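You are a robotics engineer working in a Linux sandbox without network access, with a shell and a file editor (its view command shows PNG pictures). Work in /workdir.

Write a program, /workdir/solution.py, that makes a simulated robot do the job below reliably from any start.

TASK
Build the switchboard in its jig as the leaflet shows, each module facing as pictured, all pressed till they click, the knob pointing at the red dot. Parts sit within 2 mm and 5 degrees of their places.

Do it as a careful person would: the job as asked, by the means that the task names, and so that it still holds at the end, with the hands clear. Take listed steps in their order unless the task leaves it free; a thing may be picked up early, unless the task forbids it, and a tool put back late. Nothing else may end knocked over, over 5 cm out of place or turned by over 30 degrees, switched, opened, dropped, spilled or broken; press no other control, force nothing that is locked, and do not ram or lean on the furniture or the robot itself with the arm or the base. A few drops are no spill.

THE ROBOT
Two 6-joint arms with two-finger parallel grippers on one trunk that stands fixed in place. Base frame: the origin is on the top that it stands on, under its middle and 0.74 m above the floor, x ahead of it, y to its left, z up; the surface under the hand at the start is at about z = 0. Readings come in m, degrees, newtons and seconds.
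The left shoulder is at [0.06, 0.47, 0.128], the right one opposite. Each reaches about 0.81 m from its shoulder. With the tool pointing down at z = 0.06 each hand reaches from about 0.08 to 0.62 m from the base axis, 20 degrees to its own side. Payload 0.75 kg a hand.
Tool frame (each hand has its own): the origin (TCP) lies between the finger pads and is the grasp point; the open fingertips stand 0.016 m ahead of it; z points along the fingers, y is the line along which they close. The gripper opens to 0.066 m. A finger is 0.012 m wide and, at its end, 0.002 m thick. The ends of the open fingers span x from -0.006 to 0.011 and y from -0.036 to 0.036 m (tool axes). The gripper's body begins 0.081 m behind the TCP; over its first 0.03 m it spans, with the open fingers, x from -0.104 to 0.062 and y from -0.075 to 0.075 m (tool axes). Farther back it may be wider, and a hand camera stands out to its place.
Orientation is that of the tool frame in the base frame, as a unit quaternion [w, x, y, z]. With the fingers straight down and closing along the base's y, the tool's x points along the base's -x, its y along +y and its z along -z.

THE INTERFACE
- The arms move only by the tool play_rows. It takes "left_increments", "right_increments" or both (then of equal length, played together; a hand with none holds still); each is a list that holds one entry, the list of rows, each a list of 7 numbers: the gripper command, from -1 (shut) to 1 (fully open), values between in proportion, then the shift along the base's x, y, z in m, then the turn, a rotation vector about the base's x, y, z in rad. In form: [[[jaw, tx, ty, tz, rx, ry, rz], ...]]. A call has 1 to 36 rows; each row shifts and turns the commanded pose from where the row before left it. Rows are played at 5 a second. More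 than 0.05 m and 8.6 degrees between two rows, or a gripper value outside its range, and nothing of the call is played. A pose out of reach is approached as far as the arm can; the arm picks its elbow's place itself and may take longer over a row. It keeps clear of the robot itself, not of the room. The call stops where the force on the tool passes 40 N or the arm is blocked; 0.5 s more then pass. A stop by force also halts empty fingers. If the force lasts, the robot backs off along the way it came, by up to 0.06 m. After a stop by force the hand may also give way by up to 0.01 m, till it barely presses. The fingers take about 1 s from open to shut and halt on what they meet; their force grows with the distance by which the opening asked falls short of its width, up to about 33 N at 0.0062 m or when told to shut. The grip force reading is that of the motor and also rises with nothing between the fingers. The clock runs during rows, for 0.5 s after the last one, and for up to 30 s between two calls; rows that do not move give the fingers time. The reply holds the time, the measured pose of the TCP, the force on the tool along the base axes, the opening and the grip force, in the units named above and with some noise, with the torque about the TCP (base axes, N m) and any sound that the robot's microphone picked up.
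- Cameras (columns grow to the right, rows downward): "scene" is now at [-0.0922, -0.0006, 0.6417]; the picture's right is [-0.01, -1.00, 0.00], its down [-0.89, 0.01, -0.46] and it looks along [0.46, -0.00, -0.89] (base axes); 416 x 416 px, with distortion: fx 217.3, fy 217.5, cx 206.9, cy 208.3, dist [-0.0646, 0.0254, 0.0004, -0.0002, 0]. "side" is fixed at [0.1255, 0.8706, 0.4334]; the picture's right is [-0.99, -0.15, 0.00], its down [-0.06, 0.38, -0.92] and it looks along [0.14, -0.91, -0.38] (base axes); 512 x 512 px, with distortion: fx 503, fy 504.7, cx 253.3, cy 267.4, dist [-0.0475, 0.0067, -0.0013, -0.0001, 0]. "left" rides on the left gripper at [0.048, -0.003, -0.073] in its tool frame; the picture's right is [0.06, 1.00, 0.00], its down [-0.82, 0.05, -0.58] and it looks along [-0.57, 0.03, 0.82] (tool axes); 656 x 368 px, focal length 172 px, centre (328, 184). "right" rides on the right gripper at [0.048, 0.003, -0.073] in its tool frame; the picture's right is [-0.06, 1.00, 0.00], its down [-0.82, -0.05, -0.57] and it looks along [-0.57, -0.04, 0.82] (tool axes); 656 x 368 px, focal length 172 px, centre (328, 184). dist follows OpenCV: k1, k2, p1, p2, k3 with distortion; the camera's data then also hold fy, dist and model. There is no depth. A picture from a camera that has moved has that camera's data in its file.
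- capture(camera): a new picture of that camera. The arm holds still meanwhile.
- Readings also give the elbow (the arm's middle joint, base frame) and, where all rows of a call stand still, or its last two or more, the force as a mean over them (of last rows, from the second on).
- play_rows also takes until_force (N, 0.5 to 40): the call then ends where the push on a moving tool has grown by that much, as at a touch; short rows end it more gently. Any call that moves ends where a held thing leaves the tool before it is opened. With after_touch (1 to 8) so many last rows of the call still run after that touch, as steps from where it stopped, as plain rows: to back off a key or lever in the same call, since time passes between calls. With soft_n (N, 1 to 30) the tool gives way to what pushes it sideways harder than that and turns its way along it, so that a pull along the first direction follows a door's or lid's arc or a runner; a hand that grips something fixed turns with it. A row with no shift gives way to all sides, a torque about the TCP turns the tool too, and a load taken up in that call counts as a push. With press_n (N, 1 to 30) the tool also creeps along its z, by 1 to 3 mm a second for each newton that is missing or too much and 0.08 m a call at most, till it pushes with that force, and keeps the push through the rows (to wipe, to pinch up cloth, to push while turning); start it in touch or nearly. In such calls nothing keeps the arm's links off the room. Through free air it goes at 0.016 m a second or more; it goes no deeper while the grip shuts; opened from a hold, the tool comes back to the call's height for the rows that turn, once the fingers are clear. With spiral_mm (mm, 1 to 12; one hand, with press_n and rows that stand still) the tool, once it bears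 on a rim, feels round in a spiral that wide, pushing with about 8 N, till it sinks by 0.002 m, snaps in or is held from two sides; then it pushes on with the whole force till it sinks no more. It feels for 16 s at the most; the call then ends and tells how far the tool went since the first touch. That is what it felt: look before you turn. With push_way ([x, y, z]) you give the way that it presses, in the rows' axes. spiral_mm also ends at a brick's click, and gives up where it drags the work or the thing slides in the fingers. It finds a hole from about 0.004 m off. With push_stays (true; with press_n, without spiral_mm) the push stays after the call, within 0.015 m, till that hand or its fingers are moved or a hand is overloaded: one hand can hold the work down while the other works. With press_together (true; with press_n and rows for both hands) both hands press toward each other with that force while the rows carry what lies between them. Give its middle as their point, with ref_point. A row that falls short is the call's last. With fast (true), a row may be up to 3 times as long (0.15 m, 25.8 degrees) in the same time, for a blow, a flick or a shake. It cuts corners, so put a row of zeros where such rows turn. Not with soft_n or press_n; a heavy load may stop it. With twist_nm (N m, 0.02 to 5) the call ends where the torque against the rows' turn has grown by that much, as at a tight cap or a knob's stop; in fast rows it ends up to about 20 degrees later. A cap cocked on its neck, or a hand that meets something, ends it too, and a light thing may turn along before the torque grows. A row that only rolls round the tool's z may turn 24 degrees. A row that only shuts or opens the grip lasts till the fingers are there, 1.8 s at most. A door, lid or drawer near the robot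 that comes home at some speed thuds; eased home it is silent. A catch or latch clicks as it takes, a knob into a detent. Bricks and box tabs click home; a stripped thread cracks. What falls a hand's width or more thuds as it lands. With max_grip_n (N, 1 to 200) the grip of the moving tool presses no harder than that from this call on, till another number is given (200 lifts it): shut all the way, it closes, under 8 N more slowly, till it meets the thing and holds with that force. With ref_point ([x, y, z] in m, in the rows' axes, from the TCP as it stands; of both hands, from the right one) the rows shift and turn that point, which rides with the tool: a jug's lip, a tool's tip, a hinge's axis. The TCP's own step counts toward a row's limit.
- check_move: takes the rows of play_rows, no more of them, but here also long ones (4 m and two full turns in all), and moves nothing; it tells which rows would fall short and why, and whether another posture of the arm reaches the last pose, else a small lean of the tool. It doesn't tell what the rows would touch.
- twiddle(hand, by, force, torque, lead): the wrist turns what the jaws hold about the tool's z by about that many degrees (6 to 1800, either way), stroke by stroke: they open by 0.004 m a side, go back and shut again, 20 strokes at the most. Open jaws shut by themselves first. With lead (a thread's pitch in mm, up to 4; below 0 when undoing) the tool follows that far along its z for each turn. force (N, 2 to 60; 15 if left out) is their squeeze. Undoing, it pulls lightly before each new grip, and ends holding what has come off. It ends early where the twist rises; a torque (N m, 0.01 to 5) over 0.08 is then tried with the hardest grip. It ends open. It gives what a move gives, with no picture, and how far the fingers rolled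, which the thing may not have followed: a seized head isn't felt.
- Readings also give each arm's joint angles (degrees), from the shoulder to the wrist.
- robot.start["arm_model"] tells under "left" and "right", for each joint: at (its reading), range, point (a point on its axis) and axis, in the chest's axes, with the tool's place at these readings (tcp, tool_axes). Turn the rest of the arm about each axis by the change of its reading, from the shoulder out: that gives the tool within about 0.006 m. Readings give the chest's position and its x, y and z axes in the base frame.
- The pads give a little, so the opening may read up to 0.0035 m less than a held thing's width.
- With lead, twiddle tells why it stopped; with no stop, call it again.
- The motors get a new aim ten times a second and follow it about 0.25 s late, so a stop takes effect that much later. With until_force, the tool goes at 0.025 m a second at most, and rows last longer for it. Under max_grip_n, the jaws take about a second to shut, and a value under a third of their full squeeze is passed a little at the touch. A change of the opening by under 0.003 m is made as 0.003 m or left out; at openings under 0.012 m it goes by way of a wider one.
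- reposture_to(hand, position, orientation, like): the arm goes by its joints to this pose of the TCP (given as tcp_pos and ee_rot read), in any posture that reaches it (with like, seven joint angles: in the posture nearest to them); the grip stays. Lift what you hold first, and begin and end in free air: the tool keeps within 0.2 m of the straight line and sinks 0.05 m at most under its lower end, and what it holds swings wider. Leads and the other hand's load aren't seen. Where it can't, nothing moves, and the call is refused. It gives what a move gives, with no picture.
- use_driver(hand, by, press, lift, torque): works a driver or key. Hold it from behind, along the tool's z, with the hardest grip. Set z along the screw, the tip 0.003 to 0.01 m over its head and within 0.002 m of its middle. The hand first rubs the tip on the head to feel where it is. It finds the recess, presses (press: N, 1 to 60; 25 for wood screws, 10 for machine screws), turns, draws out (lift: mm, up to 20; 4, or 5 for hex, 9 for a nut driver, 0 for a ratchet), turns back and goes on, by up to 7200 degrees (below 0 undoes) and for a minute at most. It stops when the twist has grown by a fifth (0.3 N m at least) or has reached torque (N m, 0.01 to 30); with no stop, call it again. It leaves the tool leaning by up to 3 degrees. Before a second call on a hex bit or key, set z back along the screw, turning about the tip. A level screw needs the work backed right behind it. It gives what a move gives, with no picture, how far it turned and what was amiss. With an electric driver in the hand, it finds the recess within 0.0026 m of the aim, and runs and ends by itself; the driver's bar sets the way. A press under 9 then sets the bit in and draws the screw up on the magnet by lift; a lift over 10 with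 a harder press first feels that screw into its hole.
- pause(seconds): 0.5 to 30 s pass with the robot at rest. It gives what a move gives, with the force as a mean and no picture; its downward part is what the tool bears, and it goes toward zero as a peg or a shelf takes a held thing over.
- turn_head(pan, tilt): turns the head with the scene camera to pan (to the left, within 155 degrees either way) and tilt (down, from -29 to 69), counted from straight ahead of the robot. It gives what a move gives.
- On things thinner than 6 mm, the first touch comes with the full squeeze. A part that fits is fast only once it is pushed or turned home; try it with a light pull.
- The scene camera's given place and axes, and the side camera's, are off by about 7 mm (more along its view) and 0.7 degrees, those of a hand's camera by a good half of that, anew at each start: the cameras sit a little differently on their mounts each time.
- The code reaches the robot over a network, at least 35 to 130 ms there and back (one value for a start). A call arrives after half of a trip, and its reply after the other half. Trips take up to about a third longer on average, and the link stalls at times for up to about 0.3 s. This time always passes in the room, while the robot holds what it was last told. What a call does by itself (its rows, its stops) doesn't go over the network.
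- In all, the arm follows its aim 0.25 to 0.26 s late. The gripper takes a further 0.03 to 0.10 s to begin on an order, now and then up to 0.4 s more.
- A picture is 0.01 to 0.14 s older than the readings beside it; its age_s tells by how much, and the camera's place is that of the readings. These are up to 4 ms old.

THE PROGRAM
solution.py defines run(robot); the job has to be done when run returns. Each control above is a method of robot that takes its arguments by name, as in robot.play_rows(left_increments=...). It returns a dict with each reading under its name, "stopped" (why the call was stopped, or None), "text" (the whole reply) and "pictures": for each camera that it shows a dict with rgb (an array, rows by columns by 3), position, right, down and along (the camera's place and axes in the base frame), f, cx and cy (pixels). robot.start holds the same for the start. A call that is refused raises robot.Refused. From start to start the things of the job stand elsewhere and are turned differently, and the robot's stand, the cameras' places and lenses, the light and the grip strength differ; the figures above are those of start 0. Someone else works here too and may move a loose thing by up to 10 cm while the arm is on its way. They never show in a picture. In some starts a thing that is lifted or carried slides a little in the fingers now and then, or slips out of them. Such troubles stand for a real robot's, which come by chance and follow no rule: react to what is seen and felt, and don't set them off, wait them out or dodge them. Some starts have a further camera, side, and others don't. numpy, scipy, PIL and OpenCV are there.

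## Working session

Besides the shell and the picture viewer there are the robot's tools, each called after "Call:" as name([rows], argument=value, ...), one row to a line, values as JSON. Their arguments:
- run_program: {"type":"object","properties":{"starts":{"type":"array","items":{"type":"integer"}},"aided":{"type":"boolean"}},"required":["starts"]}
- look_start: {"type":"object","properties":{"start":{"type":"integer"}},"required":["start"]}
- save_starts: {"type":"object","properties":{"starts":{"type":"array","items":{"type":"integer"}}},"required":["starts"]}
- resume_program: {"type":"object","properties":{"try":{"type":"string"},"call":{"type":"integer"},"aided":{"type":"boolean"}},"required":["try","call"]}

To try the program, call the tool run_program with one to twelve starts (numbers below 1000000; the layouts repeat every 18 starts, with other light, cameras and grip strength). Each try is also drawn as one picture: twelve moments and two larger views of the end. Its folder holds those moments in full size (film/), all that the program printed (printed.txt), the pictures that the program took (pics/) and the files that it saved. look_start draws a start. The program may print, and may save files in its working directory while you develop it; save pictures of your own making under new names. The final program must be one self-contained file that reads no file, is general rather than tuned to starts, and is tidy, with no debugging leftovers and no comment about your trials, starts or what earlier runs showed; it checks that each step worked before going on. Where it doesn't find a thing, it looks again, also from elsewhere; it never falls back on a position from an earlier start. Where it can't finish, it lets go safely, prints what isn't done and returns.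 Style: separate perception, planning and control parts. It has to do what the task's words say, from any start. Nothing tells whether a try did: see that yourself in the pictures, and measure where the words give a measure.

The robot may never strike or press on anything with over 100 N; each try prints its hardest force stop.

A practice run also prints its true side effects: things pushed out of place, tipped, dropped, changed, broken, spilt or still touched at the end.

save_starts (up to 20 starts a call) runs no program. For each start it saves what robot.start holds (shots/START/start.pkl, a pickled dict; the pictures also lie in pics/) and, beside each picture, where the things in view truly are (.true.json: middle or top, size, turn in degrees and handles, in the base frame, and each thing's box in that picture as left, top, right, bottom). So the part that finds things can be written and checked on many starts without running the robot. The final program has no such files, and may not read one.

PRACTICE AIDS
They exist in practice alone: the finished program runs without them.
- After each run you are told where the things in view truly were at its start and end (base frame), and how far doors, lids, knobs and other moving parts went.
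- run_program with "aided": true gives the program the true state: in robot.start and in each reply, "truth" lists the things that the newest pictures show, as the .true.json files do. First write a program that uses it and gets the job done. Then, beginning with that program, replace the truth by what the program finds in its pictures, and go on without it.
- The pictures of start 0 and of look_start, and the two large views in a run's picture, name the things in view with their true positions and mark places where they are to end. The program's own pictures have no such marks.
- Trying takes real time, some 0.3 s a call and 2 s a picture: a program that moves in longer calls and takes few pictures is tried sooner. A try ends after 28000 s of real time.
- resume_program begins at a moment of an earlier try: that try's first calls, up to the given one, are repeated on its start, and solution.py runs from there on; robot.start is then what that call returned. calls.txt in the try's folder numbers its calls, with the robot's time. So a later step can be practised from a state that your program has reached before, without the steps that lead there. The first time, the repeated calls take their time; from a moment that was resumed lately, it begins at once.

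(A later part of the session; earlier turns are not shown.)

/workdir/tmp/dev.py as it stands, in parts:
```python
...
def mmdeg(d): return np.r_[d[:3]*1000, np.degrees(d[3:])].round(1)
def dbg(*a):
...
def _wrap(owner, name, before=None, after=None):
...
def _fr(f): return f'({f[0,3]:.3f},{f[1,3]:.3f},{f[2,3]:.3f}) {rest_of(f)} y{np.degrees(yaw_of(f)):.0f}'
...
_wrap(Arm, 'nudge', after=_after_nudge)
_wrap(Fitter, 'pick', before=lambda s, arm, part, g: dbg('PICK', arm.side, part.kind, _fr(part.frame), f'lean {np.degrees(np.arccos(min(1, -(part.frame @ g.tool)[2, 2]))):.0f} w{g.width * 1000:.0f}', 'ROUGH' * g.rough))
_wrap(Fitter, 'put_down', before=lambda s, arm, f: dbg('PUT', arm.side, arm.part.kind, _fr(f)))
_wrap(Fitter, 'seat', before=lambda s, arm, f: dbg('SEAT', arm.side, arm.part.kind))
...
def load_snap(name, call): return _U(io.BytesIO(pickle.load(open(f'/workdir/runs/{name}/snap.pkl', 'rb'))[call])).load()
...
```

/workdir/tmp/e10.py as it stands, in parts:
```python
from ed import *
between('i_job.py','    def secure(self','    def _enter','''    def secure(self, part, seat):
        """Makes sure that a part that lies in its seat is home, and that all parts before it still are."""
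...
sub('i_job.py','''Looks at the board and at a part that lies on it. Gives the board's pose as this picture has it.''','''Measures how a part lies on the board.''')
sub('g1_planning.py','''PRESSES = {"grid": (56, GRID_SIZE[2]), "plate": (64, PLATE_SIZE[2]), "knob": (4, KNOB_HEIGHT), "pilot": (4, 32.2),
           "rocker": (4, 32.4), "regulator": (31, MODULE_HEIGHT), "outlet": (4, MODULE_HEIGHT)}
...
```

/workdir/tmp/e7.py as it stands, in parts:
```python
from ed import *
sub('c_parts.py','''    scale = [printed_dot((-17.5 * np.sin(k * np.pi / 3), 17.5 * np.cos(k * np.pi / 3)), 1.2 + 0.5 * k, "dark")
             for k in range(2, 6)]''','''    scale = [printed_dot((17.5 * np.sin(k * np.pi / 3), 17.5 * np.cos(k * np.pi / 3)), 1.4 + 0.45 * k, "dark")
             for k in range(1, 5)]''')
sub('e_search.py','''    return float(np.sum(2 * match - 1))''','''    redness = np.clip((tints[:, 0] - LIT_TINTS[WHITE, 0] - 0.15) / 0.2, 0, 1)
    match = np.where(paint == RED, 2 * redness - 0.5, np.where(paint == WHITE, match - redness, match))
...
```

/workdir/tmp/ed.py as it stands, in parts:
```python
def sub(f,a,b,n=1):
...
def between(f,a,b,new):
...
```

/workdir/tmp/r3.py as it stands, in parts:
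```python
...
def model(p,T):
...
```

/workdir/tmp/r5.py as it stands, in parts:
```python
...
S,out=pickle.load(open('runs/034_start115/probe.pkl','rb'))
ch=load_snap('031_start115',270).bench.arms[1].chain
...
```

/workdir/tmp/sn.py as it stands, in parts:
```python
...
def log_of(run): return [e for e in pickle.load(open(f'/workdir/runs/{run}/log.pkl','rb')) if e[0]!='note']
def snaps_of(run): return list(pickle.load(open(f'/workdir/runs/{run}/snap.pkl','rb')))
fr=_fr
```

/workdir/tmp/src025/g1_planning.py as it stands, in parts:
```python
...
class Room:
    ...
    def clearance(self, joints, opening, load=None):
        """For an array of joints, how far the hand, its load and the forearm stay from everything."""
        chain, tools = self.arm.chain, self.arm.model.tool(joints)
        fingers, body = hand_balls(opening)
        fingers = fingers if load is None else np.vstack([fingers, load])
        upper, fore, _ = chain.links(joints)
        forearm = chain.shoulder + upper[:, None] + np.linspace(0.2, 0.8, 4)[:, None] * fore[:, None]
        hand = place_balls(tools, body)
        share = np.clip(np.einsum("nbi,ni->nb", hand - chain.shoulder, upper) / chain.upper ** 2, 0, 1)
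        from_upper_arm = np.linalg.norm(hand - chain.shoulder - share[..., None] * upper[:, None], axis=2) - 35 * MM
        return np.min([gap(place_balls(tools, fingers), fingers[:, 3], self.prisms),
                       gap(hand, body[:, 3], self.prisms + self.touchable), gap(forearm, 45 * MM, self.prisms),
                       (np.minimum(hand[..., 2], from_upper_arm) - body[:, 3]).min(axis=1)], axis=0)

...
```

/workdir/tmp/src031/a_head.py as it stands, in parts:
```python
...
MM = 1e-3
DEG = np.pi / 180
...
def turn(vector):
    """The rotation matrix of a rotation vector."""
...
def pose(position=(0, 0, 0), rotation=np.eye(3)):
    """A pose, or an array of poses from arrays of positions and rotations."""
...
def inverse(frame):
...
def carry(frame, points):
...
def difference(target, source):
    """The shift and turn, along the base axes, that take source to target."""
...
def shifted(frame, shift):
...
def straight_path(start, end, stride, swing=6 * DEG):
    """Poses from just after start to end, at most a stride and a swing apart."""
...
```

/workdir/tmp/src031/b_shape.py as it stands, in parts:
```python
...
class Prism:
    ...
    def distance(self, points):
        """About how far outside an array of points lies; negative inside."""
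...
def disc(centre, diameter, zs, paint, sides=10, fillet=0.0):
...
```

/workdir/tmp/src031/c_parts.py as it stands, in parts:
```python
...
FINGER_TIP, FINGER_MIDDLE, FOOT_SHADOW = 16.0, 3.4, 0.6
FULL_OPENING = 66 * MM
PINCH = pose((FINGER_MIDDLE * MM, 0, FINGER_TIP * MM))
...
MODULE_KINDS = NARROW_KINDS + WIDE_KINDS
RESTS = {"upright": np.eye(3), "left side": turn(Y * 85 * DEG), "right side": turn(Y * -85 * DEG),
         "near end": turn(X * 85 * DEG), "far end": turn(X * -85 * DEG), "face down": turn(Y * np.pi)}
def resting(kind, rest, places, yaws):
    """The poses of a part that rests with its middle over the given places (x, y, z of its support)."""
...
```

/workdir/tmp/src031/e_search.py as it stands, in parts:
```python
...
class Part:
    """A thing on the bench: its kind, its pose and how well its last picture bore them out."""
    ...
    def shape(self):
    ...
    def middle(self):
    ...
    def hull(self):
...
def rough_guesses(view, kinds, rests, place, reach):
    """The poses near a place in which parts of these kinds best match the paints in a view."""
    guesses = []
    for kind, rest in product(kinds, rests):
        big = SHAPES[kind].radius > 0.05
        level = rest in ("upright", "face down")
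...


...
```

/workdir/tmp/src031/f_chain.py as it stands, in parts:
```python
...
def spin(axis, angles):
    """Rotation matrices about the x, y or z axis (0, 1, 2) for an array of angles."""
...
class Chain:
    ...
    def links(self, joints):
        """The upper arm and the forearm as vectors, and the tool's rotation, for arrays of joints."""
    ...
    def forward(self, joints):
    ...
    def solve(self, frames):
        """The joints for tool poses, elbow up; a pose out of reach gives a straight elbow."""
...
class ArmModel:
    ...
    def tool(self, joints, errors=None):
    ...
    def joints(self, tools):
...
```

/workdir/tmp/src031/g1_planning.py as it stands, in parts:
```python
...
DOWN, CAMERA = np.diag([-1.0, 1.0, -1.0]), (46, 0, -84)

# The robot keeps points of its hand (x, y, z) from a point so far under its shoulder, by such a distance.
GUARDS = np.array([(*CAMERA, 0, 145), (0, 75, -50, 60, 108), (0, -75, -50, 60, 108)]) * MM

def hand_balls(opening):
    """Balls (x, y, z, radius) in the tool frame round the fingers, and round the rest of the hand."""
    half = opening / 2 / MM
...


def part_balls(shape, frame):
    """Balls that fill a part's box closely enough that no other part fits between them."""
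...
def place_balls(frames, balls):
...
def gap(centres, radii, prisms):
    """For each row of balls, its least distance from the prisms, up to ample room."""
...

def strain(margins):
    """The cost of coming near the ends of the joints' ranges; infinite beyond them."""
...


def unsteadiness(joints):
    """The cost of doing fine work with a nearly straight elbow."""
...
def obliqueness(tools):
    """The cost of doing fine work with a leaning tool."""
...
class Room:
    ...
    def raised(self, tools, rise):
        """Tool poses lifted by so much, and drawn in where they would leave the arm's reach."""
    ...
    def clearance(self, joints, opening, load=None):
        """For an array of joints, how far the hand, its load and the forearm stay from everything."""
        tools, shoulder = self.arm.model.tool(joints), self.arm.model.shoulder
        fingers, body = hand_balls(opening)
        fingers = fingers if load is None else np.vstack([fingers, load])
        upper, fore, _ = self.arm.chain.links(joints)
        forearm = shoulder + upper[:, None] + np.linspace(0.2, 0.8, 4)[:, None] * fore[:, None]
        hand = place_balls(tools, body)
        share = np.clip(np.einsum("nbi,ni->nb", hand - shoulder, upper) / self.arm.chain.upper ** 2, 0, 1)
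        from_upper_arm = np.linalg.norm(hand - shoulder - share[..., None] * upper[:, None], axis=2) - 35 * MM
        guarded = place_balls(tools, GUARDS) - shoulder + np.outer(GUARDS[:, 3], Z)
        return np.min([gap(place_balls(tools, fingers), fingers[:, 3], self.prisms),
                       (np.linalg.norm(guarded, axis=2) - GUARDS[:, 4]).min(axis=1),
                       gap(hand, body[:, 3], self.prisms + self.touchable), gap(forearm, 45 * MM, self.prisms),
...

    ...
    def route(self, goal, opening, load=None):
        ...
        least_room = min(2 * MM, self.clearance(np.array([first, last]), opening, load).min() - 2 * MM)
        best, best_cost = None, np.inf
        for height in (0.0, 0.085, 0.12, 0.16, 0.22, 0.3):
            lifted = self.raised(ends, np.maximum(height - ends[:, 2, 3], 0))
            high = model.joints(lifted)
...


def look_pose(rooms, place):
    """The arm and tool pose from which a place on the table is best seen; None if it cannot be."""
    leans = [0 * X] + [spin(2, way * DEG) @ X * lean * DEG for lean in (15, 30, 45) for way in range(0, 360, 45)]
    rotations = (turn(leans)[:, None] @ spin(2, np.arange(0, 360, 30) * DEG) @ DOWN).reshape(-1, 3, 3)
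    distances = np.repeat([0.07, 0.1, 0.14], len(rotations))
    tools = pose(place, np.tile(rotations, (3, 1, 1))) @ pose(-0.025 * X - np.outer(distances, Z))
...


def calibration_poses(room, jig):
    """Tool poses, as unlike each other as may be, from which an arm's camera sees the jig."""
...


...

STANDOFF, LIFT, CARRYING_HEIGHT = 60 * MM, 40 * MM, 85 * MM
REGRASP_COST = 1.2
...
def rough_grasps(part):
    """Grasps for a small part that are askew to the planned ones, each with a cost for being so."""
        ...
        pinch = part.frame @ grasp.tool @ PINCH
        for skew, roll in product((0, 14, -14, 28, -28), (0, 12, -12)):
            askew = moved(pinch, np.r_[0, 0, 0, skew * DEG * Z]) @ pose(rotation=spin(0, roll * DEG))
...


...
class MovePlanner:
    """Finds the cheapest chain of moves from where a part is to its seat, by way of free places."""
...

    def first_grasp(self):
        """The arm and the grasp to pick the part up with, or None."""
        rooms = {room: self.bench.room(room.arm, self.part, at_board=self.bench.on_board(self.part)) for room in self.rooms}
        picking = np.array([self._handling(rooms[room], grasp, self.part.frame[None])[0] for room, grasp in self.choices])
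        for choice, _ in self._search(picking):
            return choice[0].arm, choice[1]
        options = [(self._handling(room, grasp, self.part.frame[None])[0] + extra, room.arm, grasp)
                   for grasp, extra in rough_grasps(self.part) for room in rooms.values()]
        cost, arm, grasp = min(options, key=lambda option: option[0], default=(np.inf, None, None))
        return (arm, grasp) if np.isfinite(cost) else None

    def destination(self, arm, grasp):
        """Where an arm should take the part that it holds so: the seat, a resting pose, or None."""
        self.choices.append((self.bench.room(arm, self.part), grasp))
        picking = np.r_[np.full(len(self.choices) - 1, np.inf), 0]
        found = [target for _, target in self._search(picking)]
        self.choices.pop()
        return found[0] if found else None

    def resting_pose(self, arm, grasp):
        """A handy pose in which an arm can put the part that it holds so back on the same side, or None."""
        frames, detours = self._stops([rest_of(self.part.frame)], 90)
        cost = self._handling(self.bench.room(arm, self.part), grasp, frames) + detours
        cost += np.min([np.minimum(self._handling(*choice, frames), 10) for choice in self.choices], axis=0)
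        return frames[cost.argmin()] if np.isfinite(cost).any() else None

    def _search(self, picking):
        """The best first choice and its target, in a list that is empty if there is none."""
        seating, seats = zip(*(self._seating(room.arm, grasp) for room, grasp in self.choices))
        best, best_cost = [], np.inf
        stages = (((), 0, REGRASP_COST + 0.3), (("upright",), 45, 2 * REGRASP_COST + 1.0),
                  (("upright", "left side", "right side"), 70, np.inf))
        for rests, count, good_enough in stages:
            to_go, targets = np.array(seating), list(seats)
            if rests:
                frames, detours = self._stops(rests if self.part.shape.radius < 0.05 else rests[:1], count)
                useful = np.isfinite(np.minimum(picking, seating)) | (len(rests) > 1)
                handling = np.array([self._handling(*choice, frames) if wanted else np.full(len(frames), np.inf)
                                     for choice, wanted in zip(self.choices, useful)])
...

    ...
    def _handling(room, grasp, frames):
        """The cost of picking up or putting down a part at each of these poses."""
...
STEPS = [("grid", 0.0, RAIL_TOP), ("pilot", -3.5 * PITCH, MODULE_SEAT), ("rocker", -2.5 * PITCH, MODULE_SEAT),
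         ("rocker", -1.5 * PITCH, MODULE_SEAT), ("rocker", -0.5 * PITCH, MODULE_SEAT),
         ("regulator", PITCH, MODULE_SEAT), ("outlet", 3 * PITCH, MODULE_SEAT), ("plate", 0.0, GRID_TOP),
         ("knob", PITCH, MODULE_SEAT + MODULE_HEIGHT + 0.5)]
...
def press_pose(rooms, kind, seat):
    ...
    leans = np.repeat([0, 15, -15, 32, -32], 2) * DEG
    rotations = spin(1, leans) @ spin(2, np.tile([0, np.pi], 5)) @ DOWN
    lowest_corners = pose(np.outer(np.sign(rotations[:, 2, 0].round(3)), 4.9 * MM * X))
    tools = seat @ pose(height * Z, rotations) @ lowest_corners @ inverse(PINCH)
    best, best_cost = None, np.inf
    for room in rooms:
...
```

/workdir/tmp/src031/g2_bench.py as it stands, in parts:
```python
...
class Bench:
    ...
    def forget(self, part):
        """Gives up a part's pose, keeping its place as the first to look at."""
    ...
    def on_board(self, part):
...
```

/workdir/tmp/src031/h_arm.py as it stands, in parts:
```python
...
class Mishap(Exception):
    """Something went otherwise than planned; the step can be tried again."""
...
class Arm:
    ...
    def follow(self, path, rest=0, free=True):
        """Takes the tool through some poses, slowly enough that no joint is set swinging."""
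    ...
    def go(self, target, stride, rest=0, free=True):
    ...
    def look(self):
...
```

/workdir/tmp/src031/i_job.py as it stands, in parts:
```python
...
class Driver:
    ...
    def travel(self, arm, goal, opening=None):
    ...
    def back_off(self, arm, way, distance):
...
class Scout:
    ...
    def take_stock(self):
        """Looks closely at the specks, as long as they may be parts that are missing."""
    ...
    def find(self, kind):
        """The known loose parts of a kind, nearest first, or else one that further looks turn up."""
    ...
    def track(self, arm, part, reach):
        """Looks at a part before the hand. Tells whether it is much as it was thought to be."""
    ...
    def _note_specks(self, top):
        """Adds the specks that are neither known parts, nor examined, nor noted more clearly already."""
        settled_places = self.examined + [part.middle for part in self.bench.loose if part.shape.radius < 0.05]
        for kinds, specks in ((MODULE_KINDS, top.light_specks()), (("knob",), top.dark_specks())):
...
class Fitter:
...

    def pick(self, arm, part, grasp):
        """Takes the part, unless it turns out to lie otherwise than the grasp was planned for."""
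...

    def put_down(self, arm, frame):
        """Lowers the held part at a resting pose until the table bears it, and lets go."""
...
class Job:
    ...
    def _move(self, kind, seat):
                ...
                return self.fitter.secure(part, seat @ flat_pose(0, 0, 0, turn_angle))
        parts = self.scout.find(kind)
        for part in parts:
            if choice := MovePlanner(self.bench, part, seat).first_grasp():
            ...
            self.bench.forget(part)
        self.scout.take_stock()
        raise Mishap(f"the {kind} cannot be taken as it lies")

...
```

```bash
cd /workdir/tmp && cat > r6.py <<'E'
from r5 import *
T=np.array([r[2] for r in R if r[1]]); OP=np.array([r[0] for r in R if r[1]])
f,b=hand_balls(0.066); balls=np.vstack([f,b]); f4,b4=hand_balls(0.004)
C=np.where((OP==66)[:,None,None],place_balls(T,balls),place_balls(T,np.vstack([f4,b4])))-S*(1,1,0); C*=1000; rad=balls[:,3]*1000
def sphere(p): return np.linalg.norm(C-p[:3],axis=2)-p[3]-rad
def cyl(p): # cx cy R H margin
    a=np.hypot(C[...,0]-p[0],C[...,1]-p[1])-p[2]; h=C[...,2]-p[3]
    return np.hypot(np.maximum(a,0),np.maximum(h,0))+np.minimum(np.maximum(a,h),0)-p[4]-rad
def bx(p):
    a=np.stack([np.abs(C[...,0]-p[0])-p[2],np.abs(C[...,1])-p[1],C[...,2]-p[3]],-1)
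    return np.linalg.norm(np.maximum(a,0),axis=-1)+np.minimum(a.max(-1),0)-p[4]-rad
for name,fn,p0 in (('sphere',sphere,[0,0,20,120]),('cyl',cyl,[0,0,80,60,30]),('box',bx,[0,80,80,60,30]),('2cyl',lambda p:np.minimum(cyl(p[:5]),cyl(np.r_[p[:2],p[5:7],p[4]])),[0,0,75,70,30,100,15])):
    r=least_squares(lambda p:fn(p).min(1),p0,loss='soft_l1',f_scale=2); e=fn(r.x); m=e.min(1); k=e.argmin(1)
    print(name,r.x.round(),round(r.cost),np.percentile(m,[0,5,25,50,75,95,100]).round())
import matplotlib
E
python3 r6.py 2>&1 | grep -v "^Trace\|^  \|Module"
```

```text
sphere [ 11.   2.  26. 109.] 5957 [-24. -16.  -5.  -0.   5.  11.  17.]
cyl [ 4. -2. 78. 62. 32.] 4199 [-19. -11.  -4.   0.   4.   8.  24.]
box [-1023.    33.  1069.    47.    63.] 4730 [-23. -12.  -4.  -0.   4.   9.  23.]
2cyl [  2.  -2. 100.  73.  11.  62.  89.] 3918 [-18. -10.  -4.   0.   3.   7.  19.]
```

```bash
cd /workdir/tmp && cat > r7.py <<'E'
from r5 import *
T=np.array([r[2] for r in R if r[1]]); OP=np.array([r[0] for r in R if r[1]])
def centres(h):
    h=h.reshape(-1,4); out=[];rad=[]
    for i,(x,y,z,r) in enumerate(h):
        for s in ((1,-1) if i<3 else (1,)):
            yy=s*(y+(OP/2 if i<2 else 0*OP))
            out.append(np.einsum('nij,nj->ni',T[:,:3,:3],np.c_[x+0*yy,yy,z+0*yy])+(T[:,:3,3]-S*(1,1,0))*1000); rad.append(r)
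    return np.stack(out,1),np.array(rad)
def cyl(C,p):
    a=np.hypot(C[...,0]-p[0],C[...,1])-p[1]; h=C[...,2]-p[2]
    return np.hypot(np.maximum(a,0),np.maximum(h,0))+np.minimum(np.maximum(a,h),0)
def bx(C,p):
    a=np.stack([C[...,0]-p[0],np.abs(C[...,1])-p[1],C[...,2]-p[2]],-1)
    return np.linalg.norm(np.maximum(a,0),axis=-1)+np.minimum(a.max(-1),0)
def octa(C,p):
    ang=np.arange(8)*np.pi/4+p[0]*DEG; a=np.concatenate([C[...,:2]@np.array([np.cos(ang),np.sin(ang)])-p[1],C[...,2:]-p[2]],-1)
    a=np.stack([a[...,:8].max(-1),a[...,8]],-1)
    return np.linalg.norm(np.maximum(a,0),axis=-1)+np.minimum(a.max(-1),0)
h0=[3,2,12,35, 0,20,-45,55, 0,55,-92,60, 46,0,-84,55, -85,0,-102,55]
models={'cyl':(cyl,[4,78,62]),'box':(bx,[60,60,62]),'oct':(octa,[0,78,62]),'oct2':(octa,[22,78,62]),'2cyl':(lambda C,p:np.minimum(cyl(C,p[:3]),cyl(C,p[3:])),[0,70,70,0,100,10]),
 'cylbox':(lambda C,p:np.minimum(cyl(C,p[:3]),bx(C,p[3:])),[0,78,62,0,70,60]),'2box':(lambda C,p:np.minimum(bx(C,p[:3]),bx(C,p[3:])),[78,40,62,40,78,60])}
for name,(fn,p0) in models.items():
    def e(p): C,rad=centres(p[:20]); return fn(C,p[20:])-rad
    r=least_squares(lambda p:e(p).min(1),h0+p0,loss='soft_l1',f_scale=2,max_nfev=200); m=e(r.x).min(1)
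    print(name,r.x[20:].round(),round(r.cost),np.percentile(m,[0,5,25,50,75,95,100]).round(),r.x[:20].reshape(-1,4).round().tolist(),np.bincount(e(r.x).argmin(1)))
E
python3 r7.py
```

```text
cyl [ 5. 81. 70.] 3291 [-18.  -9.  -3.   0.   3.   7.  24.] [[1.0, -2.0, -1.0, 43.0], [0.0, 6.0, -50.0, 58.0], [-1.0, 55.0, -101.0, 60.0], [60.0, 5.0, -88.0, 36.0], [-66.0, 5.0, -123.0, 74.0]] [102 127 148 167   9  33  26  29]
box [42. 30. 56.] 3066 [-22.  -9.  -3.   0.   2.   6.  20.] [[1.0, 0.0, 1.0, 80.0], [0.0, 8.0, -47.0, 96.0], [-2.0, 71.0, -100.0, 88.0], [54.0, 5.0, -100.0, 83.0], [-85.0, 1.0, -145.0, 117.0]] [109 105 143 175  11  29  38  31]
oct [ 2. 87. 74.] 3442 [-20. -10.  -3.   0.   3.   8.  26.] [[1.0, -2.0, 7.0, 32.0], [0.0, 6.0, -47.0, 51.0], [4.0, 55.0, -104.0, 57.0], [59.0, 6.0, -87.0, 31.0], [-63.0, 7.0, -115.0, 61.0]] [ 96 108 159 178  11  37  25  27]
oct2 [ 4. 86. 74.] 3438 [-19. -10.  -3.   0.   3.   8.  26.] [[1.0, -1.0, 6.0, 33.0], [-0.0, 6.0, -47.0, 52.0], [3.0, 57.0, -105.0, 57.0], [61.0, 3.0, -89.0, 31.0], [-67.0, 8.0, -112.0, 59.0]] [ 97 109 159 178  10  35  24  29]
2cyl [   5.   81.   70. -109.   72.    7.] 3291 [-18.  -9.  -3.   0.   3.   7.  24.] [[1.0, -2.0, -1.0, 43.0], [0.0, 6.0, -49.0, 59.0], [-1.0, 55.0, -100.0, 61.0], [61.0, 5.0, -87.0, 36.0], [-66.0, 7.0, -127.0, 77.0]] [101 125 148 171   9  34  27  26]
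cylbox [  5.  81.  71. -43.  89.  50.] 3275 [-17.  -9.  -4.   0.   3.   7.  23.] [[2.0, -1.0, -1.0, 42.0], [0.0, 6.0, -51.0, 59.0], [-1.0, 55.0, -101.0, 60.0], [60.0, 4.0, -88.0, 35.0], [-67.0, 7.0, -128.0, 76.0]] [111 123 144 169   9  34  26  25]
2box [74. 37. 70. 52. 62. 71.] 2562 [-18.  -7.  -2.   0.   2.   6.  20.] [[2.0, -1.0, 3.0, 47.0], [-0.0, 7.0, -50.0, 65.0], [-2.0, 65.0, -95.0, 57.0], [59.0, 5.0, -91.0, 44.0], [-71.0, 5.0, -133.0, 83.0]] [106 107 151 186   7  28  29  27]
```

```bash
cd /workdir/tmp && cat >> r7.py <<'E'
C,rad=centres(r.x[:20]); k=e(r.x).argmin(1); P=C[np.arange(len(C)),k]
im=np.full((700,1400,3),255,np.uint8); cols=[(0,0,255),(0,0,255),(0,160,0),(0,160,0),(255,0,0),(255,0,0),(0,160,200),(200,0,200)]
for p,kk in zip(P,k):
    if p[2]<75: cv2.circle(im,(int(350+p[0]*2),int(400-p[1]*2)),3,cols[kk],-1)
    cv2.circle(im,(int(750+np.hypot(*p[:2])*3.5),int(650-p[2]*3.5)),3,cols[kk],-1)
cv2.circle(im,(350,400),4,(0,0,0),-1); cv2.circle(im,(350,400),260,(0,0,0),1); cv2.line(im,(750,650),(1400,650),(0,0,0)); cv2.line(im,(750,650),(750,0),(0,0,0))
cv2.imwrite('tmp/a.png',im)
E
sed -i 's/^for name,(fn,p0) in models.items():/for name,(fn,p0) in list(models.items())[-1:]:/' r7.py; python3 r7.py
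```

```text
2box [74. 37. 70. 52. 62. 71.] 2562 [-18.  -7.  -2.   0.   2.   6.  20.] [[2.0, -1.0, 3.0, 47.0], [-0.0, 7.0, -50.0, 65.0], [-2.0, 65.0, -95.0, 57.0], [59.0, 5.0, -91.0, 44.0], [-71.0, 5.0, -133.0, 83.0]] [106 107 151 186   7  28  29  27]
```

View /workdir/tmp/a.png

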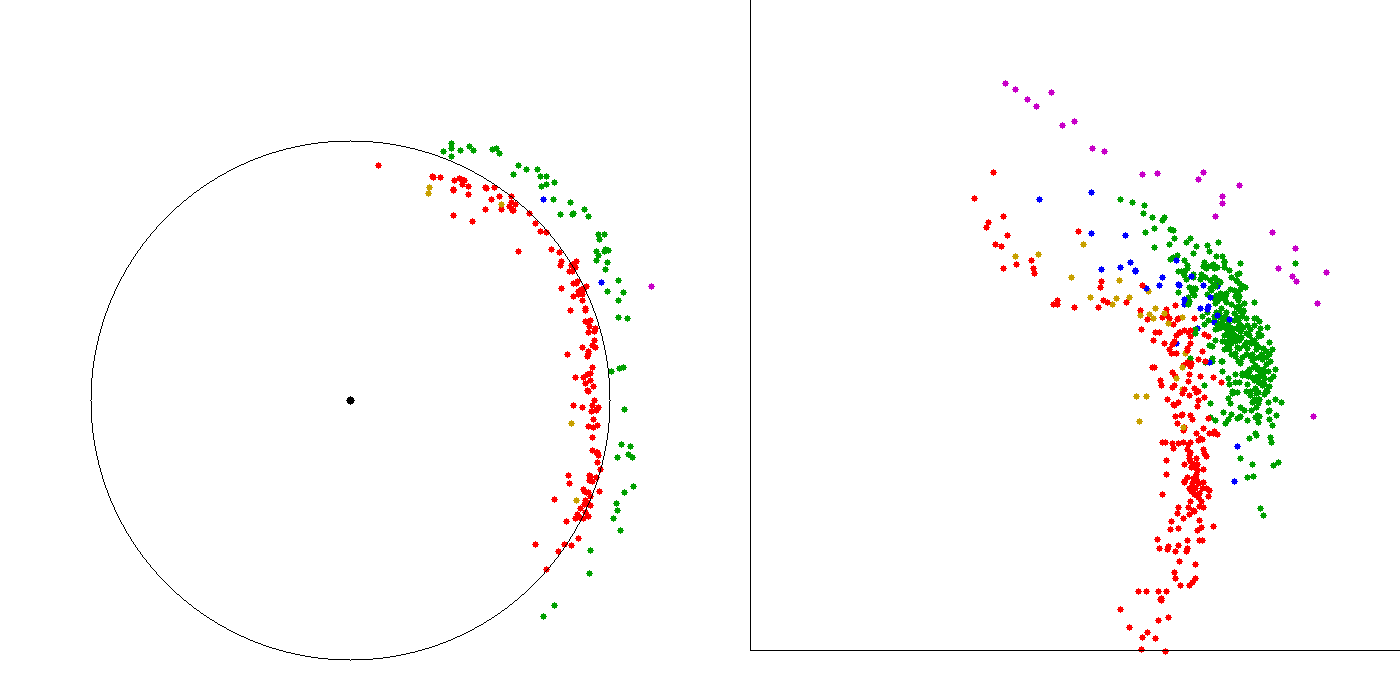

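```bash
cd /workdir/tmp && python3 - <<'E'
from ed import *
between('g1_planning.py','# The robot keeps points of its hand','def hand_balls','''# The robot refuses to bring a hand, by its readings, nearer than this to the core of its own base.
BASE_CORE, BASE_BERTH = disc((4, 0), 154, (0, 62), "dark", 16), 38 * MM


''')
sub('g1_planning.py','''        guarded = place_balls(tools, GUARDS) - shoulder + np.outer(GUARDS[:, 3], Z)
''','''        from_base = BASE_CORE.distance(place_balls(chain.forward(joints), whole) - chain.shoulder * (1, 1, 0))
''')
sub('g1_planning.py','''(np.linalg.norm(guarded, axis=2) - GUARDS[:, 4]).min(axis=1),''','''(from_base - whole[:, 3]).min(axis=1) - BASE_BERTH,''')
sub('g1_planning.py','''        tools, shoulder = self.arm.model.tool(joints), self.arm.model.shoulder
        fingers, body = hand_balls(opening)
''','''        chain, tools, shoulder = self.arm.chain, self.arm.model.tool(joints), self.arm.model.shoulder
        fingers, body = hand_balls(opening)
        whole = np.vstack([fingers, body])
''')
sub('g1_planning.py','upper, fore, _ = self.arm.chain.links(joints)\n        forearm','upper, fore, _ = chain.links(joints)\n        forearm')
sub('g1_planning.py','/ self.arm.chain.upper ** 2','/ chain.upper ** 2')
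E
cat > r8.py <<'E'
from r5 import *
for op in (66,4):
    T=np.array([r[2] for r in R if r[1] and r[0]==op]); w=np.vstack(hand_balls(op*MM))
    d=(BASE_CORE.distance(place_balls(T,w)-S*(1,1,0))-w[:,3]); m=(d.min(1)-BASE_BERTH)*1000; k=d.argmin(1)
    print(op,np.percentile(m,[0,5,25,50,75,90,95,100]).round())
    for kk in np.unique(k): print('   ',w[kk]*1000,(k==kk).sum(),np.percentile(m[k==kk],[0,25,50,75,100]).round()) if (k==kk).sum()>8 else 0
L=log_of('032_start115'); r=L[-1][2]; w_,x,y,z=r['right_ee_rot']; T=pose(r['right_tcp_pos'],Rotation.from_quat([x,y,z,w_]).as_matrix())[None]
d=(BASE_CORE.distance(place_balls(T,w)-S*(1,1,0))-w[:,3]); print((d.min()-BASE_BERTH)*1000,w[d.argmin()])
E
python3 r8.py
```

```text
66 [-21.  -8.   5.  13.  20.  28.  33.  45.]
    [  0.5 -34.   14.    3. ] 16 [-11.   2.   9.  14.  20.]
    [ 6.5 34.  14.   3. ] 48 [-21.   3.   9.  14.  25.]
    [  6.5 -34.   14.    3. ] 38 [-15.   3.  11.  18.  21.]
    [ -5.  42. -12.  10.] 11 [11. 14. 20. 23. 29.]
    [ -5. -42. -12.  10.] 17 [ 2. 12. 18. 24. 31.]
    [  7.  42. -12.  10.] 14 [ 8. 14. 18. 23. 30.]
    [  7. -42. -12.  10.] 21 [ 2. 13. 14. 22. 41.]
    [  0.  51. -50.  25.] 61 [-4.  7. 16. 24. 39.]
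    [  0. -51. -50.  25.] 65 [-3. 10. 16. 28. 40.]
    [  0. -55. -92.  30.] 20 [ 2. 10. 19. 26. 42.]
    [  0.  55. -92.  30.] 13 [ 6. 13. 22. 34. 38.]
    [ 46.   0. -84.  26.] 90 [-20.  -2.   7.  18.  45.]
    [ -85.    0. -102.   30.] 45 [-19.  -6.   8.  16.  35.]
4 [-15.  -7.   4.  13.  18.  23.  27.  38.]
    [  0. -55. -92.  30.] 19 [-3.  4.  7. 17. 30.]
    [  0.  55. -92.  30.] 12 [-2.  8. 16. 20. 38.]
    [ 46.   0. -84.  26.] 20 [-12.   2.  10.  19.  27.]
    [ -85.    0. -102.   30.] 12 [-15.  -3.   5.  11.  18.]
-4.451898807819397 [-0.085  0.    -0.102  0.03 ]
```

```bash
cd /workdir/tmp && python3 - <<'E'
from ed import *
between('g1_planning.py','# The robot refuses to bring','def hand_balls','''# The robot refuses to bring a hand, by its readings, nearer than a berth to the core (radius, height) of its base.
BASE_CORE, BASE_BERTH = np.array([80, 62]) * MM, 38 * MM


''')
between('g1_planning.py','    def clearance(','    def cost(','''    def clearance(self, joints, opening, load=None):
        """For an array of joints, how far the hand, its load and the forearm stay from everything."""
        tools, shoulder = self.arm.model.tool(joints), self.arm.model.shoulder
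        fingers, body = hand_balls(opening)
        from_base = self._from_base(joints, np.vstack([fingers, body]))
        fingers = fingers if load is None else np.vstack([fingers, load])
        upper, fore, _ = self.arm.chain.links(joints)
        forearm = shoulder + upper[:, None] + np.linspace(0.2, 0.8, 4)[:, None] * fore[:, None]
        hand = place_balls(tools, body)
        share = np.clip(np.einsum("nbi,ni->nb", hand - shoulder, upper) / self.arm.chain.upper ** 2, 0, 1)
        from_upper_arm = np.linalg.norm(hand - shoulder - share[..., None] * upper[:, None], axis=2) - 35 * MM
        return np.min([from_base, gap(place_balls(tools, fingers), fingers[:, 3], self.prisms),
                       gap(hand, body[:, 3], self.prisms + self.touchable), gap(forearm, 45 * MM, self.prisms),
                       (np.minimum(hand[..., 2], from_upper_arm) - body[:, 3]).min(axis=1)], axis=0)

    def _from_base(self, joints, balls):
        """For an array of joints, how much nearer to its base the robot would let the hand's balls come."""
        x, y, z = (place_balls(self.arm.chain.forward(joints), balls) - self.arm.chain.shoulder * (1, 1, 0)).T
        beyond = np.maximum(np.stack([np.hypot(x, y), z], axis=-1) - BASE_CORE, 0)
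        return (np.linalg.norm(beyond, axis=-1).T - balls[:, 3]).min(axis=1) - BASE_BERTH

''')
E
cat > r8.py <<'E'
from r5 import *
job=load_snap('031_start115',270); room=job.bench.room(job.bench.arms[1])
for op in (66,4):
    T=np.array([r[2] for r in R if r[1] and r[0]==op]); w=np.vstack(hand_balls(op*MM))
    m=room._from_base(ch.solve(T),w)*1000; az=np.degrees(np.arctan2(*(T[:,:2,3]-S[:2]).T[::-1]))
    print(op,np.percentile(m,[0,5,25,50,75,90,95,100]).round(),[(a,np.percentile(m[(az>a)&(az<a+25)],[5,50,95]).round().tolist()) for a in range(-25,90,25) if ((az>a)&(az<a+25)).any()])
L=log_of('032_start115'); r=L[-1][2]; w_,x,y,z=r['right_ee_rot']; T=pose(r['right_tcp_pos'],Rotation.from_quat([x,y,z,w_]).as_matrix())[None]
print(room._from_base(ch.solve(T),w)*1000)
E
python3 r8.py; cd ..; cat > tmp/x1.py <<'E'
def experiment(job):
    B = job.bench; arm = B.arms[1]
    part = [p for p in B.loose if p.kind == 'rocker'][0]
    room = B.room(arm, part)
    top = part.middle.copy(); top[2] = carry(part.frame, part.shape.corners)[:, 2].max()
    leans = [0 * X] + [spin(2, way * DEG) @ X * lean * DEG for lean in (15, 25, 35, 45) for way in range(0, 360, 15)]
    rotations = (turn(leans)[:, None] @ spin(2, np.arange(0, 360, 15) * DEG) @ DOWN).reshape(-1, 3, 3)
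    tools = pose(top, rotations) @ pose(np.outer(np.sign(rotations[:, 2, 0].round(3)), 4.9 * MM * X)) @ inverse(PINCH)
    slide = np.array([0.04, 0.045, 0])
    cost = room.cost(tools, 4 * MM) + room.cost(shifted(tools, slide), 4 * MM) + room.cost(shifted(tools, LIFT * Z), 4 * MM) + obliqueness(tools) * .3
    dbg('feasible', np.isfinite(cost).sum(), cost.min())
    home = tools[cost.argmin()]
    dbg(np.degrees(arm.model.joints(home)), home[:3, 2], room.clearance(arm.model.joints(home[None]), 4 * MM))
    job.driver.travel(arm, shifted(home, LIFT * Z), 4 * MM)
    old = part.frame
    job.scout.track(arm, part, 21 * MM)
    home = shifted(home, part.frame[:3, 3] - old[:3, 3])
    arm.go(shifted(home, 8 * MM * Z), stride=8 * MM, rest=1)
    arm.go(shifted(home, 0 * MM * Z), stride=2.5 * MM, rest=1, free=False)
    dbg('touch', mmdeg(difference(arm.tool, home)), arm.force)
    arm.look()
    deep = shifted(home, -4 * MM * Z)
    arm.follow([deep], rest=1, free=False)
    dbg('deep', mmdeg(difference(arm.tool, home)), arm.force)
    for k in range(3):
        arm.follow(straight_path(shifted(deep, slide * k / 3), shifted(deep, slide * (k + 1) / 3), 4 * MM), rest=1, free=False)
        dbg('slid', mmdeg(difference(arm.tool, home)), arm.force)
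        arm.look()
    job.driver.back_off(arm, Z, LIFT)
    part.frame = shifted(part.frame, slide)
    job.scout.track(arm, part, 21 * MM)
    dbg(_fr(part.frame))
E
./b.sh 031_start115 270 tmp/x1.py
```

```text
66 [-26. -16.  -9.  -5.  -1.   2.   3.  19.] [(-25, [-13.0, -3.0, 3.0]), (0, [-16.0, -7.0, 3.0]), (25, [-16.0, -3.0, 3.0]), (50, [-15.0, -5.0, 4.0]), (75, [-20.0, -10.0, 3.0])]
4 [-21. -15.  -9.  -5.  -2.   2.   3.   6.] [(-25, [-9.0, -4.0, 3.0]), (0, [-17.0, -7.0, 1.0]), (25, [-12.0, -2.0, 4.0]), (50, [-14.0, -6.0, 2.0]), (75, [-19.0, -9.0, -2.0])]
[-16.879]
```

Call:
resume_program(try="031_start115", call=270)

```text
start 115: the program ran to its end; ended at 482 s after 14 calls; force stops 0; side effects: none; picture: runs/035_start115/film.png
truly, at the start (base frame, m): module grid middle [0.17, 0.204, 0.005], turned -129.0 degrees; pilot light middle [0.377, -0.433, 0.011], turned -154.0 degrees; rocker switch middle [0.173, -0.065, 0.011], turned 14.0 degrees; rocker switch middle [0.008, -0.333, 0.011], turned -99.0 degrees; rocker switch middle [0.2, -0.181, 0.011], turned 111.0 degrees; fan regulator middle [0.211, -0.355, 0.019], turned -54.0 degrees; outlet module middle [0.31, -0.34, 0.015], turned 9.0 degrees; regulator knob middle [0.378, -0.189, 0.007], turned 84.0 degrees; face plate middle [0.47, 0.24, 0.005], turned -54.0 degrees; switchboard leaflet middle [0.586, -0.167, 0.133], turned -93.0 degrees
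truly, at the end (base frame, m): module grid middle [0.288, -0.08, 0.035], turned -90.0 degrees; pilot light middle [0.288, 0.0, 0.038], turned 90.0 degrees; rocker switch middle [0.288, -0.023, 0.039], turned -90.0 degrees; rocker switch middle [0.042, -0.292, 0.011], turned -99.0 degrees; rocker switch middle [0.288, -0.046, 0.039], turned -90.0 degrees; fan regulator middle [0.211, -0.355, 0.019], turned -54.0 degrees; outlet module middle [0.31, -0.34, 0.015], turned 9.0 degrees; regulator knob middle [0.378, -0.189, 0.007], turned 84.0 degrees; face plate middle [0.47, 0.24, 0.005], turned -54.0 degrees; green spool middle [0.399, 0.79, 0.031], turned -180.0 degrees
```

```bash
cd /workdir && cut -c1-150 runs/035_start115/dbg.txt | head -12; cd tmp && python3 - <<'E'
from ed import *
sub('g1_planning.py','''def look_pose(rooms, place):
    """The arm and tool pose from which a place on the table is best seen; None if it cannot be."""
    leans = [0 * X] + [spin(2, way * DEG) @ X * lean * DEG for lean in (15, 30, 45) for way in range(0, 360, 45)]
    rotations = (turn(leans)[:, None] @ spin(2, np.arange(0, 360, 30) * DEG) @ DOWN).reshape(-1, 3, 3)
''','''def downward_rotations(leans, step):
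    """Tool rotations that point down or lean any way by these angles, headings a step apart; all in degrees."""
    headings = spin(2, np.arange(0, 360, step) * DEG)
    tilts = [0 * X] + [heading @ X * lean * DEG for lean in leans for heading in headings]
    return (turn(tilts)[:, None] @ headings @ DOWN).reshape(-1, 3, 3)


def touching(points, rotations):
    """The tool poses with these rotations whose fingertips meet a level face at the points."""
    lowest_corners = pose(np.outer(np.sign(rotations[:, 2, 0].round(3)), 4.9 * MM * X))
    return pose(points, rotations) @ lowest_corners @ inverse(PINCH)


def look_pose(rooms, place):
    """The arm and tool pose from which a place on the table is best seen; None if it cannot be."""
    rotations = downward_rotations((15, 30, 45), 30)
''')
sub('g1_planning.py','''    rotations = spin(1, leans) @ spin(2, np.tile([0, np.pi], 5)) @ DOWN
    lowest_corners = pose(np.outer(np.sign(rotations[:, 2, 0].round(3)), 4.9 * MM * X))
    tools = seat @ pose(height * Z, rotations) @ lowest_corners @ inverse(PINCH)
''','''    tools = seat @ touching(height * Z, spin(1, leans) @ spin(2, np.tile([0, np.pi], 5)) @ DOWN)
''')
sub('g1_planning.py','product((0, 14, -14, 28, -28), (0, 12, -12))','product((0, 10, -10, 18, -18), (0, 12, -12))')
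sub('g1_planning.py','STANDOFF, LIFT, CARRYING_HEIGHT = 60 * MM, 40 * MM, 85 * MM','STANDOFF, LIFT, CARRYING_HEIGHT, NEARLY_SHUT = 60 * MM, 40 * MM, 85 * MM, 4 * MM')
between('g1_planning.py','    def first_grasp(self):','    def destination(','''    def first_grasp(self):
        """The arm and the grasp to pick the part up with, or None."""
        rooms = dict(zip(self.rooms, self._rooms_at_part()))
        picking = [self._handling(rooms[room], grasp, self.part.frame[None])[0] for room, grasp in self.choices]
        return next(((room.arm, grasp) for (room, grasp), _ in self._search(np.array(picking))), None)

    def rough_grasp(self):
        """An arm and a grasp that will do to move the part elsewhere, or None."""
        options = [(self._handling(room, grasp, self.part.frame[None])[0] + extra, room.arm, grasp)
                   for (grasp, extra), room in product(rough_grasps(self.part), self._rooms_at_part())]
        return cheapest(options)

    def slide(self):
        """An arm, its pose on top of a small part and a shift along the table to where it can be taken; or None."""
        if self.part.shape.radius > SMALL or self.bench.on_board(self.part):
            return None
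        shifts = np.array([spin(2, way * DEG) @ X * far for far in (0.035, 0.06, 0.09) for way in range(0, 360, 20)])
        balls = part_balls(self.part.shape, self.part.frame)
        gaps = np.array([gap(balls[:, :3] + share * shifts[:, None], balls[:, 3], self.rooms[0].prisms)
                         for share in np.linspace(0, 1, 7)])
        ends = shifted(self.part.frame, shifts)
        off_table = np.linalg.norm(self.part.middle + shifts[:, None] - self.bench.places, axis=2).min(axis=1)
        taking = np.min([self._handling(*choice, ends) for choice in self.choices], axis=0)
        taking += 5 * np.linalg.norm(shifts, axis=1) + 20 * off_table
        taking[gaps.min(axis=0) < np.minimum(gaps[0], 5 * MM) - 1 * MM] = np.inf
        top = np.r_[self.part.middle[:2], self.part.hull.corners[:, 2].max()]
        tools, options = touching(top, downward_rotations((12, 24, 35, 45), 15)), []
        for room in self.rooms:
            setting = room.cost(tools, NEARLY_SHUT) + room.cost(room.raised(tools, LIFT), NEARLY_SHUT)
            setting += 0.3 * obliqueness(tools)
            best = np.argsort(setting)[:60]
            for index in np.argsort(taking)[:12]:
                cost = setting[best] + sum(room.cost(shifted(tools[best], share * shifts[index]), NEARLY_SHUT)
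                                           for share in (0.5, 1)) / 2
                options.append((cost.min() + taking[index], room.arm, tools[best[cost.argmin()]], shifts[index]))
        return cheapest(options)

''')
sub('g1_planning.py','''    def _search(self, picking):''','''    def _rooms_at_part(self):
        return [self.bench.room(arm, self.part, at_board=self.bench.on_board(self.part)) for arm in self.bench.arms]

    def _search(self, picking):''')
sub('g1_planning.py','''def strain(margins):''','''def cheapest(options):
    """Of tuples that begin with a cost, the rest of the cheapest one; None if none is possible."""
    cost, *rest = min(options, key=lambda option: option[0], default=(np.inf,))
    return rest if np.isfinite(cost) else None


def strain(margins):''')
between('g1_planning.py','''    best, best_cost = None, np.inf
    for room in rooms:
        arm = room.arm''','def calibration_poses','''    options = []
    for room in rooms:
        arm = room.arm
        travel = np.abs(arm.model.joints(tools) - arm.joints).max(axis=1)
        cost = room.cost(tools, FULL_OPENING, 5 * MM) + poorness + 0.15 * travel + 0.4 * arm.parked
        options.append((cost.min(), arm, tools[cost.argmin()]))
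    return cheapest(options)


''')
between('g1_planning.py','''    best, best_cost = None, np.inf
    for room in rooms:
        joints''',None,'''    options = []
    for room in rooms:
        joints = room.arm.model.joints(tools)
        cost = (room.cost(tools, opening) + room.cost(room.raised(tools, LIFT), opening) + unsteadiness(joints)
                + obliqueness(tools) + 0.15 * np.abs(joints - room.arm.joints).max(axis=1) + 0.4 * room.arm.parked)
        options.append((cost.min(), room.arm, tools[cost.argmin()], opening))
    return cheapest(options)
''')
sub('g1_planning.py','self.part.shape.radius < 0.05 else','self.part.shape.radius < SMALL else')
sub('e_search.py','SHAPES[kind].radius > 0.05','SHAPES[kind].radius > SMALL')
sub('i_job.py','part.shape.radius < 0.05]','part.shape.radius < SMALL]')
sub('c_parts.py','FULL_OPENING = 66 * MM','FULL_OPENING, SMALL = 66 * MM, 50 * MM')
sub('i_job.py','''    def put_down(self, arm, frame):''','''    def slide(self, arm, part, tool, shift):
        """Draws a part along the table under the shut fingertips, unless it turns out to lie otherwise."""
        room, middle = self.bench.room(arm), part.middle
        self.driver.travel(arm, room.raised(tool, LIFT), NEARLY_SHUT)
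        if not self.scout.track(arm, part, 21 * MM):
            return
        tool = shifted(tool, part.middle - middle)
        arm.go(shifted(tool, 8 * MM * Z), stride=8 * MM, rest=1)
        bearing = shifted(tool, -4 * MM * Z)
        arm.go(bearing, stride=2.5 * MM, rest=1, free=False)
        arm.follow(straight_path(bearing, shifted(bearing, shift), 4 * MM), rest=1, free=False)
        part.frame = shifted(part.frame, shift)
        arm.go(room.raised(arm.tool, LIFT), stride=10 * MM, rest=1)
        self.scout.track(arm, part, 21 * MM)

    def put_down(self, arm, frame):''')
between('i_job.py','''        parts = self.scout.find(kind)
''','''        self.scout.take_stock()
        raise Mishap(f"the {kind} cannot be taken''','''        return self._fetch(kind, seat)

    def _fetch(self, kind, seat):
        """Picks up a part of a kind, or else moves one to where it can be picked up."""
        planners = [MovePlanner(self.bench, part, seat) for part in self.scout.find(kind)]
        for plan, act in ((MovePlanner.first_grasp, self.fitter.pick), (MovePlanner.slide, self.fitter.slide),
                          (MovePlanner.rough_grasp, self.fitter.pick)):
            for planner in planners:
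                if move := plan(planner):
                    return act(planner.part, *move)
        for planner in planners:
            self.bench.forget(planner.part)
''')
sub('i_job.py','def pick(self, arm, part, grasp):','def pick(self, part, arm, grasp):')
sub('i_job.py','def slide(self, arm, part, tool, shift):','def slide(self, part, arm, tool, shift):')
sub('./dev.py',"before=lambda s, arm, part, g: dbg('PICK'","before=lambda s, part, arm, g: dbg('PICK'")
sub('./dev.py',"_wrap(Fitter, 'put_down'","_wrap(Fitter, 'slide', before=lambda s, part, arm, t, sh: dbg('SLIDE', arm.side, part.kind, _fr(part.frame), sh, t[:3, 2]))\n_wrap(Fitter, 'put_down'")
E
cat > r9.py <<'E'
from sn import *
for run,call in (('031_start115',270),('031_start115',296),('030_start106',130),('030_start106',232),('027_start34',130),('030_start108',389)):
  try:
    call=max(c for c in snaps_of(run) if c<=call)
    job=load_snap(run,call); B=job.bench; kind,x,z=STEPS[len(B.fitted)]; seat=B.jig.frame@pose((x*MM,0,z*MM))
    if call==296: B.loose.append(Part('rocker',resting('rocker','right side',np.array([-0.008,-0.348,0]),np.array([-75*DEG]))[0])); B.specks=[]
    for part in B.loose:
        if part.kind==kind:
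            P=MovePlanner(B,part,seat); t=time.time(); g=P.first_grasp(); t1=time.time(); s=P.slide(); t2=time.time(); r=P.rough_grasp(); t3=time.time()
            print(run,call,fr(part.frame),'grasp',g and g[0].side,'slide',s and (s[0].side,s[2],s[1][:3,2],B.room(s[0],part).clearance(s[0].model.joints(s[1][None]),.004)),'rough',r and r[0].side,f'{t1-t:.1f} {t2-t1:.1f} {t3-t2:.1f}')
  except Exception as e: print(run,repr(e))
E
python3 r9.py
```

```text
#270 466s feasible 15 2.880627720722839
#270 466s [ 71.073 -77.946 135.107  27.621  71.414 -21.531] [-0.612 -0.354 -0.707] [0.01]
#272 470s    refit rocker -> rocker 1.00 [-0.1  1.5 -1.3  0.8 -0.6  0.3]
#274 473s touch [-0.1  0.4  1.8  0.   0.2 -0.1] [ 1.5  1.  11.8]
#276 474s deep [-0.9 -0.3  0.9  0.   0.4  0.2] [ 6.9 -0.7 26.9]
#277 476s slid [ 7.7  9.8  0.8 -1.   1.5  0.1] [-6.6 -9.2 20. ]
#279 479s slid [20.8 25.   0.7 -1.3  1.5 -0. ] [ -7.2 -10.   22.5]
#281 481s slid [34.7 39.9  0.9 -0.8  1.2 -0.1] [-6.9 -8.9 19.8]
#284 482s    refit rocker -> rocker 1.00 [-4.2 -5.   1.7 -0.3  0.3  0.3]
#284 482s (0.046,-0.303,0.008) right side y-99
#284 482s END cpu 1s
031_start115 270 (0.010,-0.345,0.008) right side y-100 grasp None slide ('right', array([0.045, 0.078, 0.   ]), array([-0.612, -0.354, -0.707]), array([0.01])) rough None 2.7 0.1 0.3
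031_start115 296 (0.011,-0.344,0.007) right side y-100 grasp None slide ('right', array([0.045, 0.078, 0.   ]), array([-0.612, -0.354, -0.707]), array([0.001])) rough None 2.7 0.1 0.2
031_start115 296 (-0.004,-0.364,0.010) right side y-75 grasp None slide None rough None 2.7 0.1 0.3
030_start106 130 (0.153,-0.080,0.009) right side y17 grasp None slide ('right', array([-0.01 , -0.059,  0.   ]), array([-0.393,  0.105, -0.914]), array([0.027])) rough right 2.6 0.3 0.5
030_start106 130 (0.198,-0.180,0.009) right side y-133 grasp right slide ('right', array([-0.006, -0.034,  0.   ]), array([ 0.,  0., -1.]), array([0.04])) rough right 2.8 0.4 1.1
030_start106 130 (0.052,-0.312,-0.000) upright y104 grasp right slide ('right', array([0.033, 0.012, 0.   ]), array([-0.393, -0.105, -0.914]), array([0.029])) rough right 0.5 0.3 1.0
027_start34 130 (0.159,-0.079,0.009) right side y17 grasp None slide ('right', array([-0.01 , -0.059,  0.   ]), array([-0.393,  0.105, -0.914]), array([0.027])) rough right 2.5 0.3 0.5
027_start34 130 (0.203,-0.179,0.009) right side y-133 grasp right slide ('right', array([ 0.018, -0.03 ,  0.   ]), array([ 0.,  0., -1.]), array([0.04])) rough right 2.7 0.4 1.2
027_start34 130 (0.055,-0.312,-0.001) upright y104 grasp right slide ('right', array([0.033, 0.012, 0.   ]), array([-0.393, -0.105, -0.914]), array([0.027])) rough right 0.5 0.3 0.9
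030_start108 389 (0.300,-0.187,0.014) face down y39 grasp None slide ('right', array([ 0.018, -0.03 ,  0.   ]), array([ 0.,  0., -1.]), array([0.018])) rough right 5.4 0.2 0.2
```

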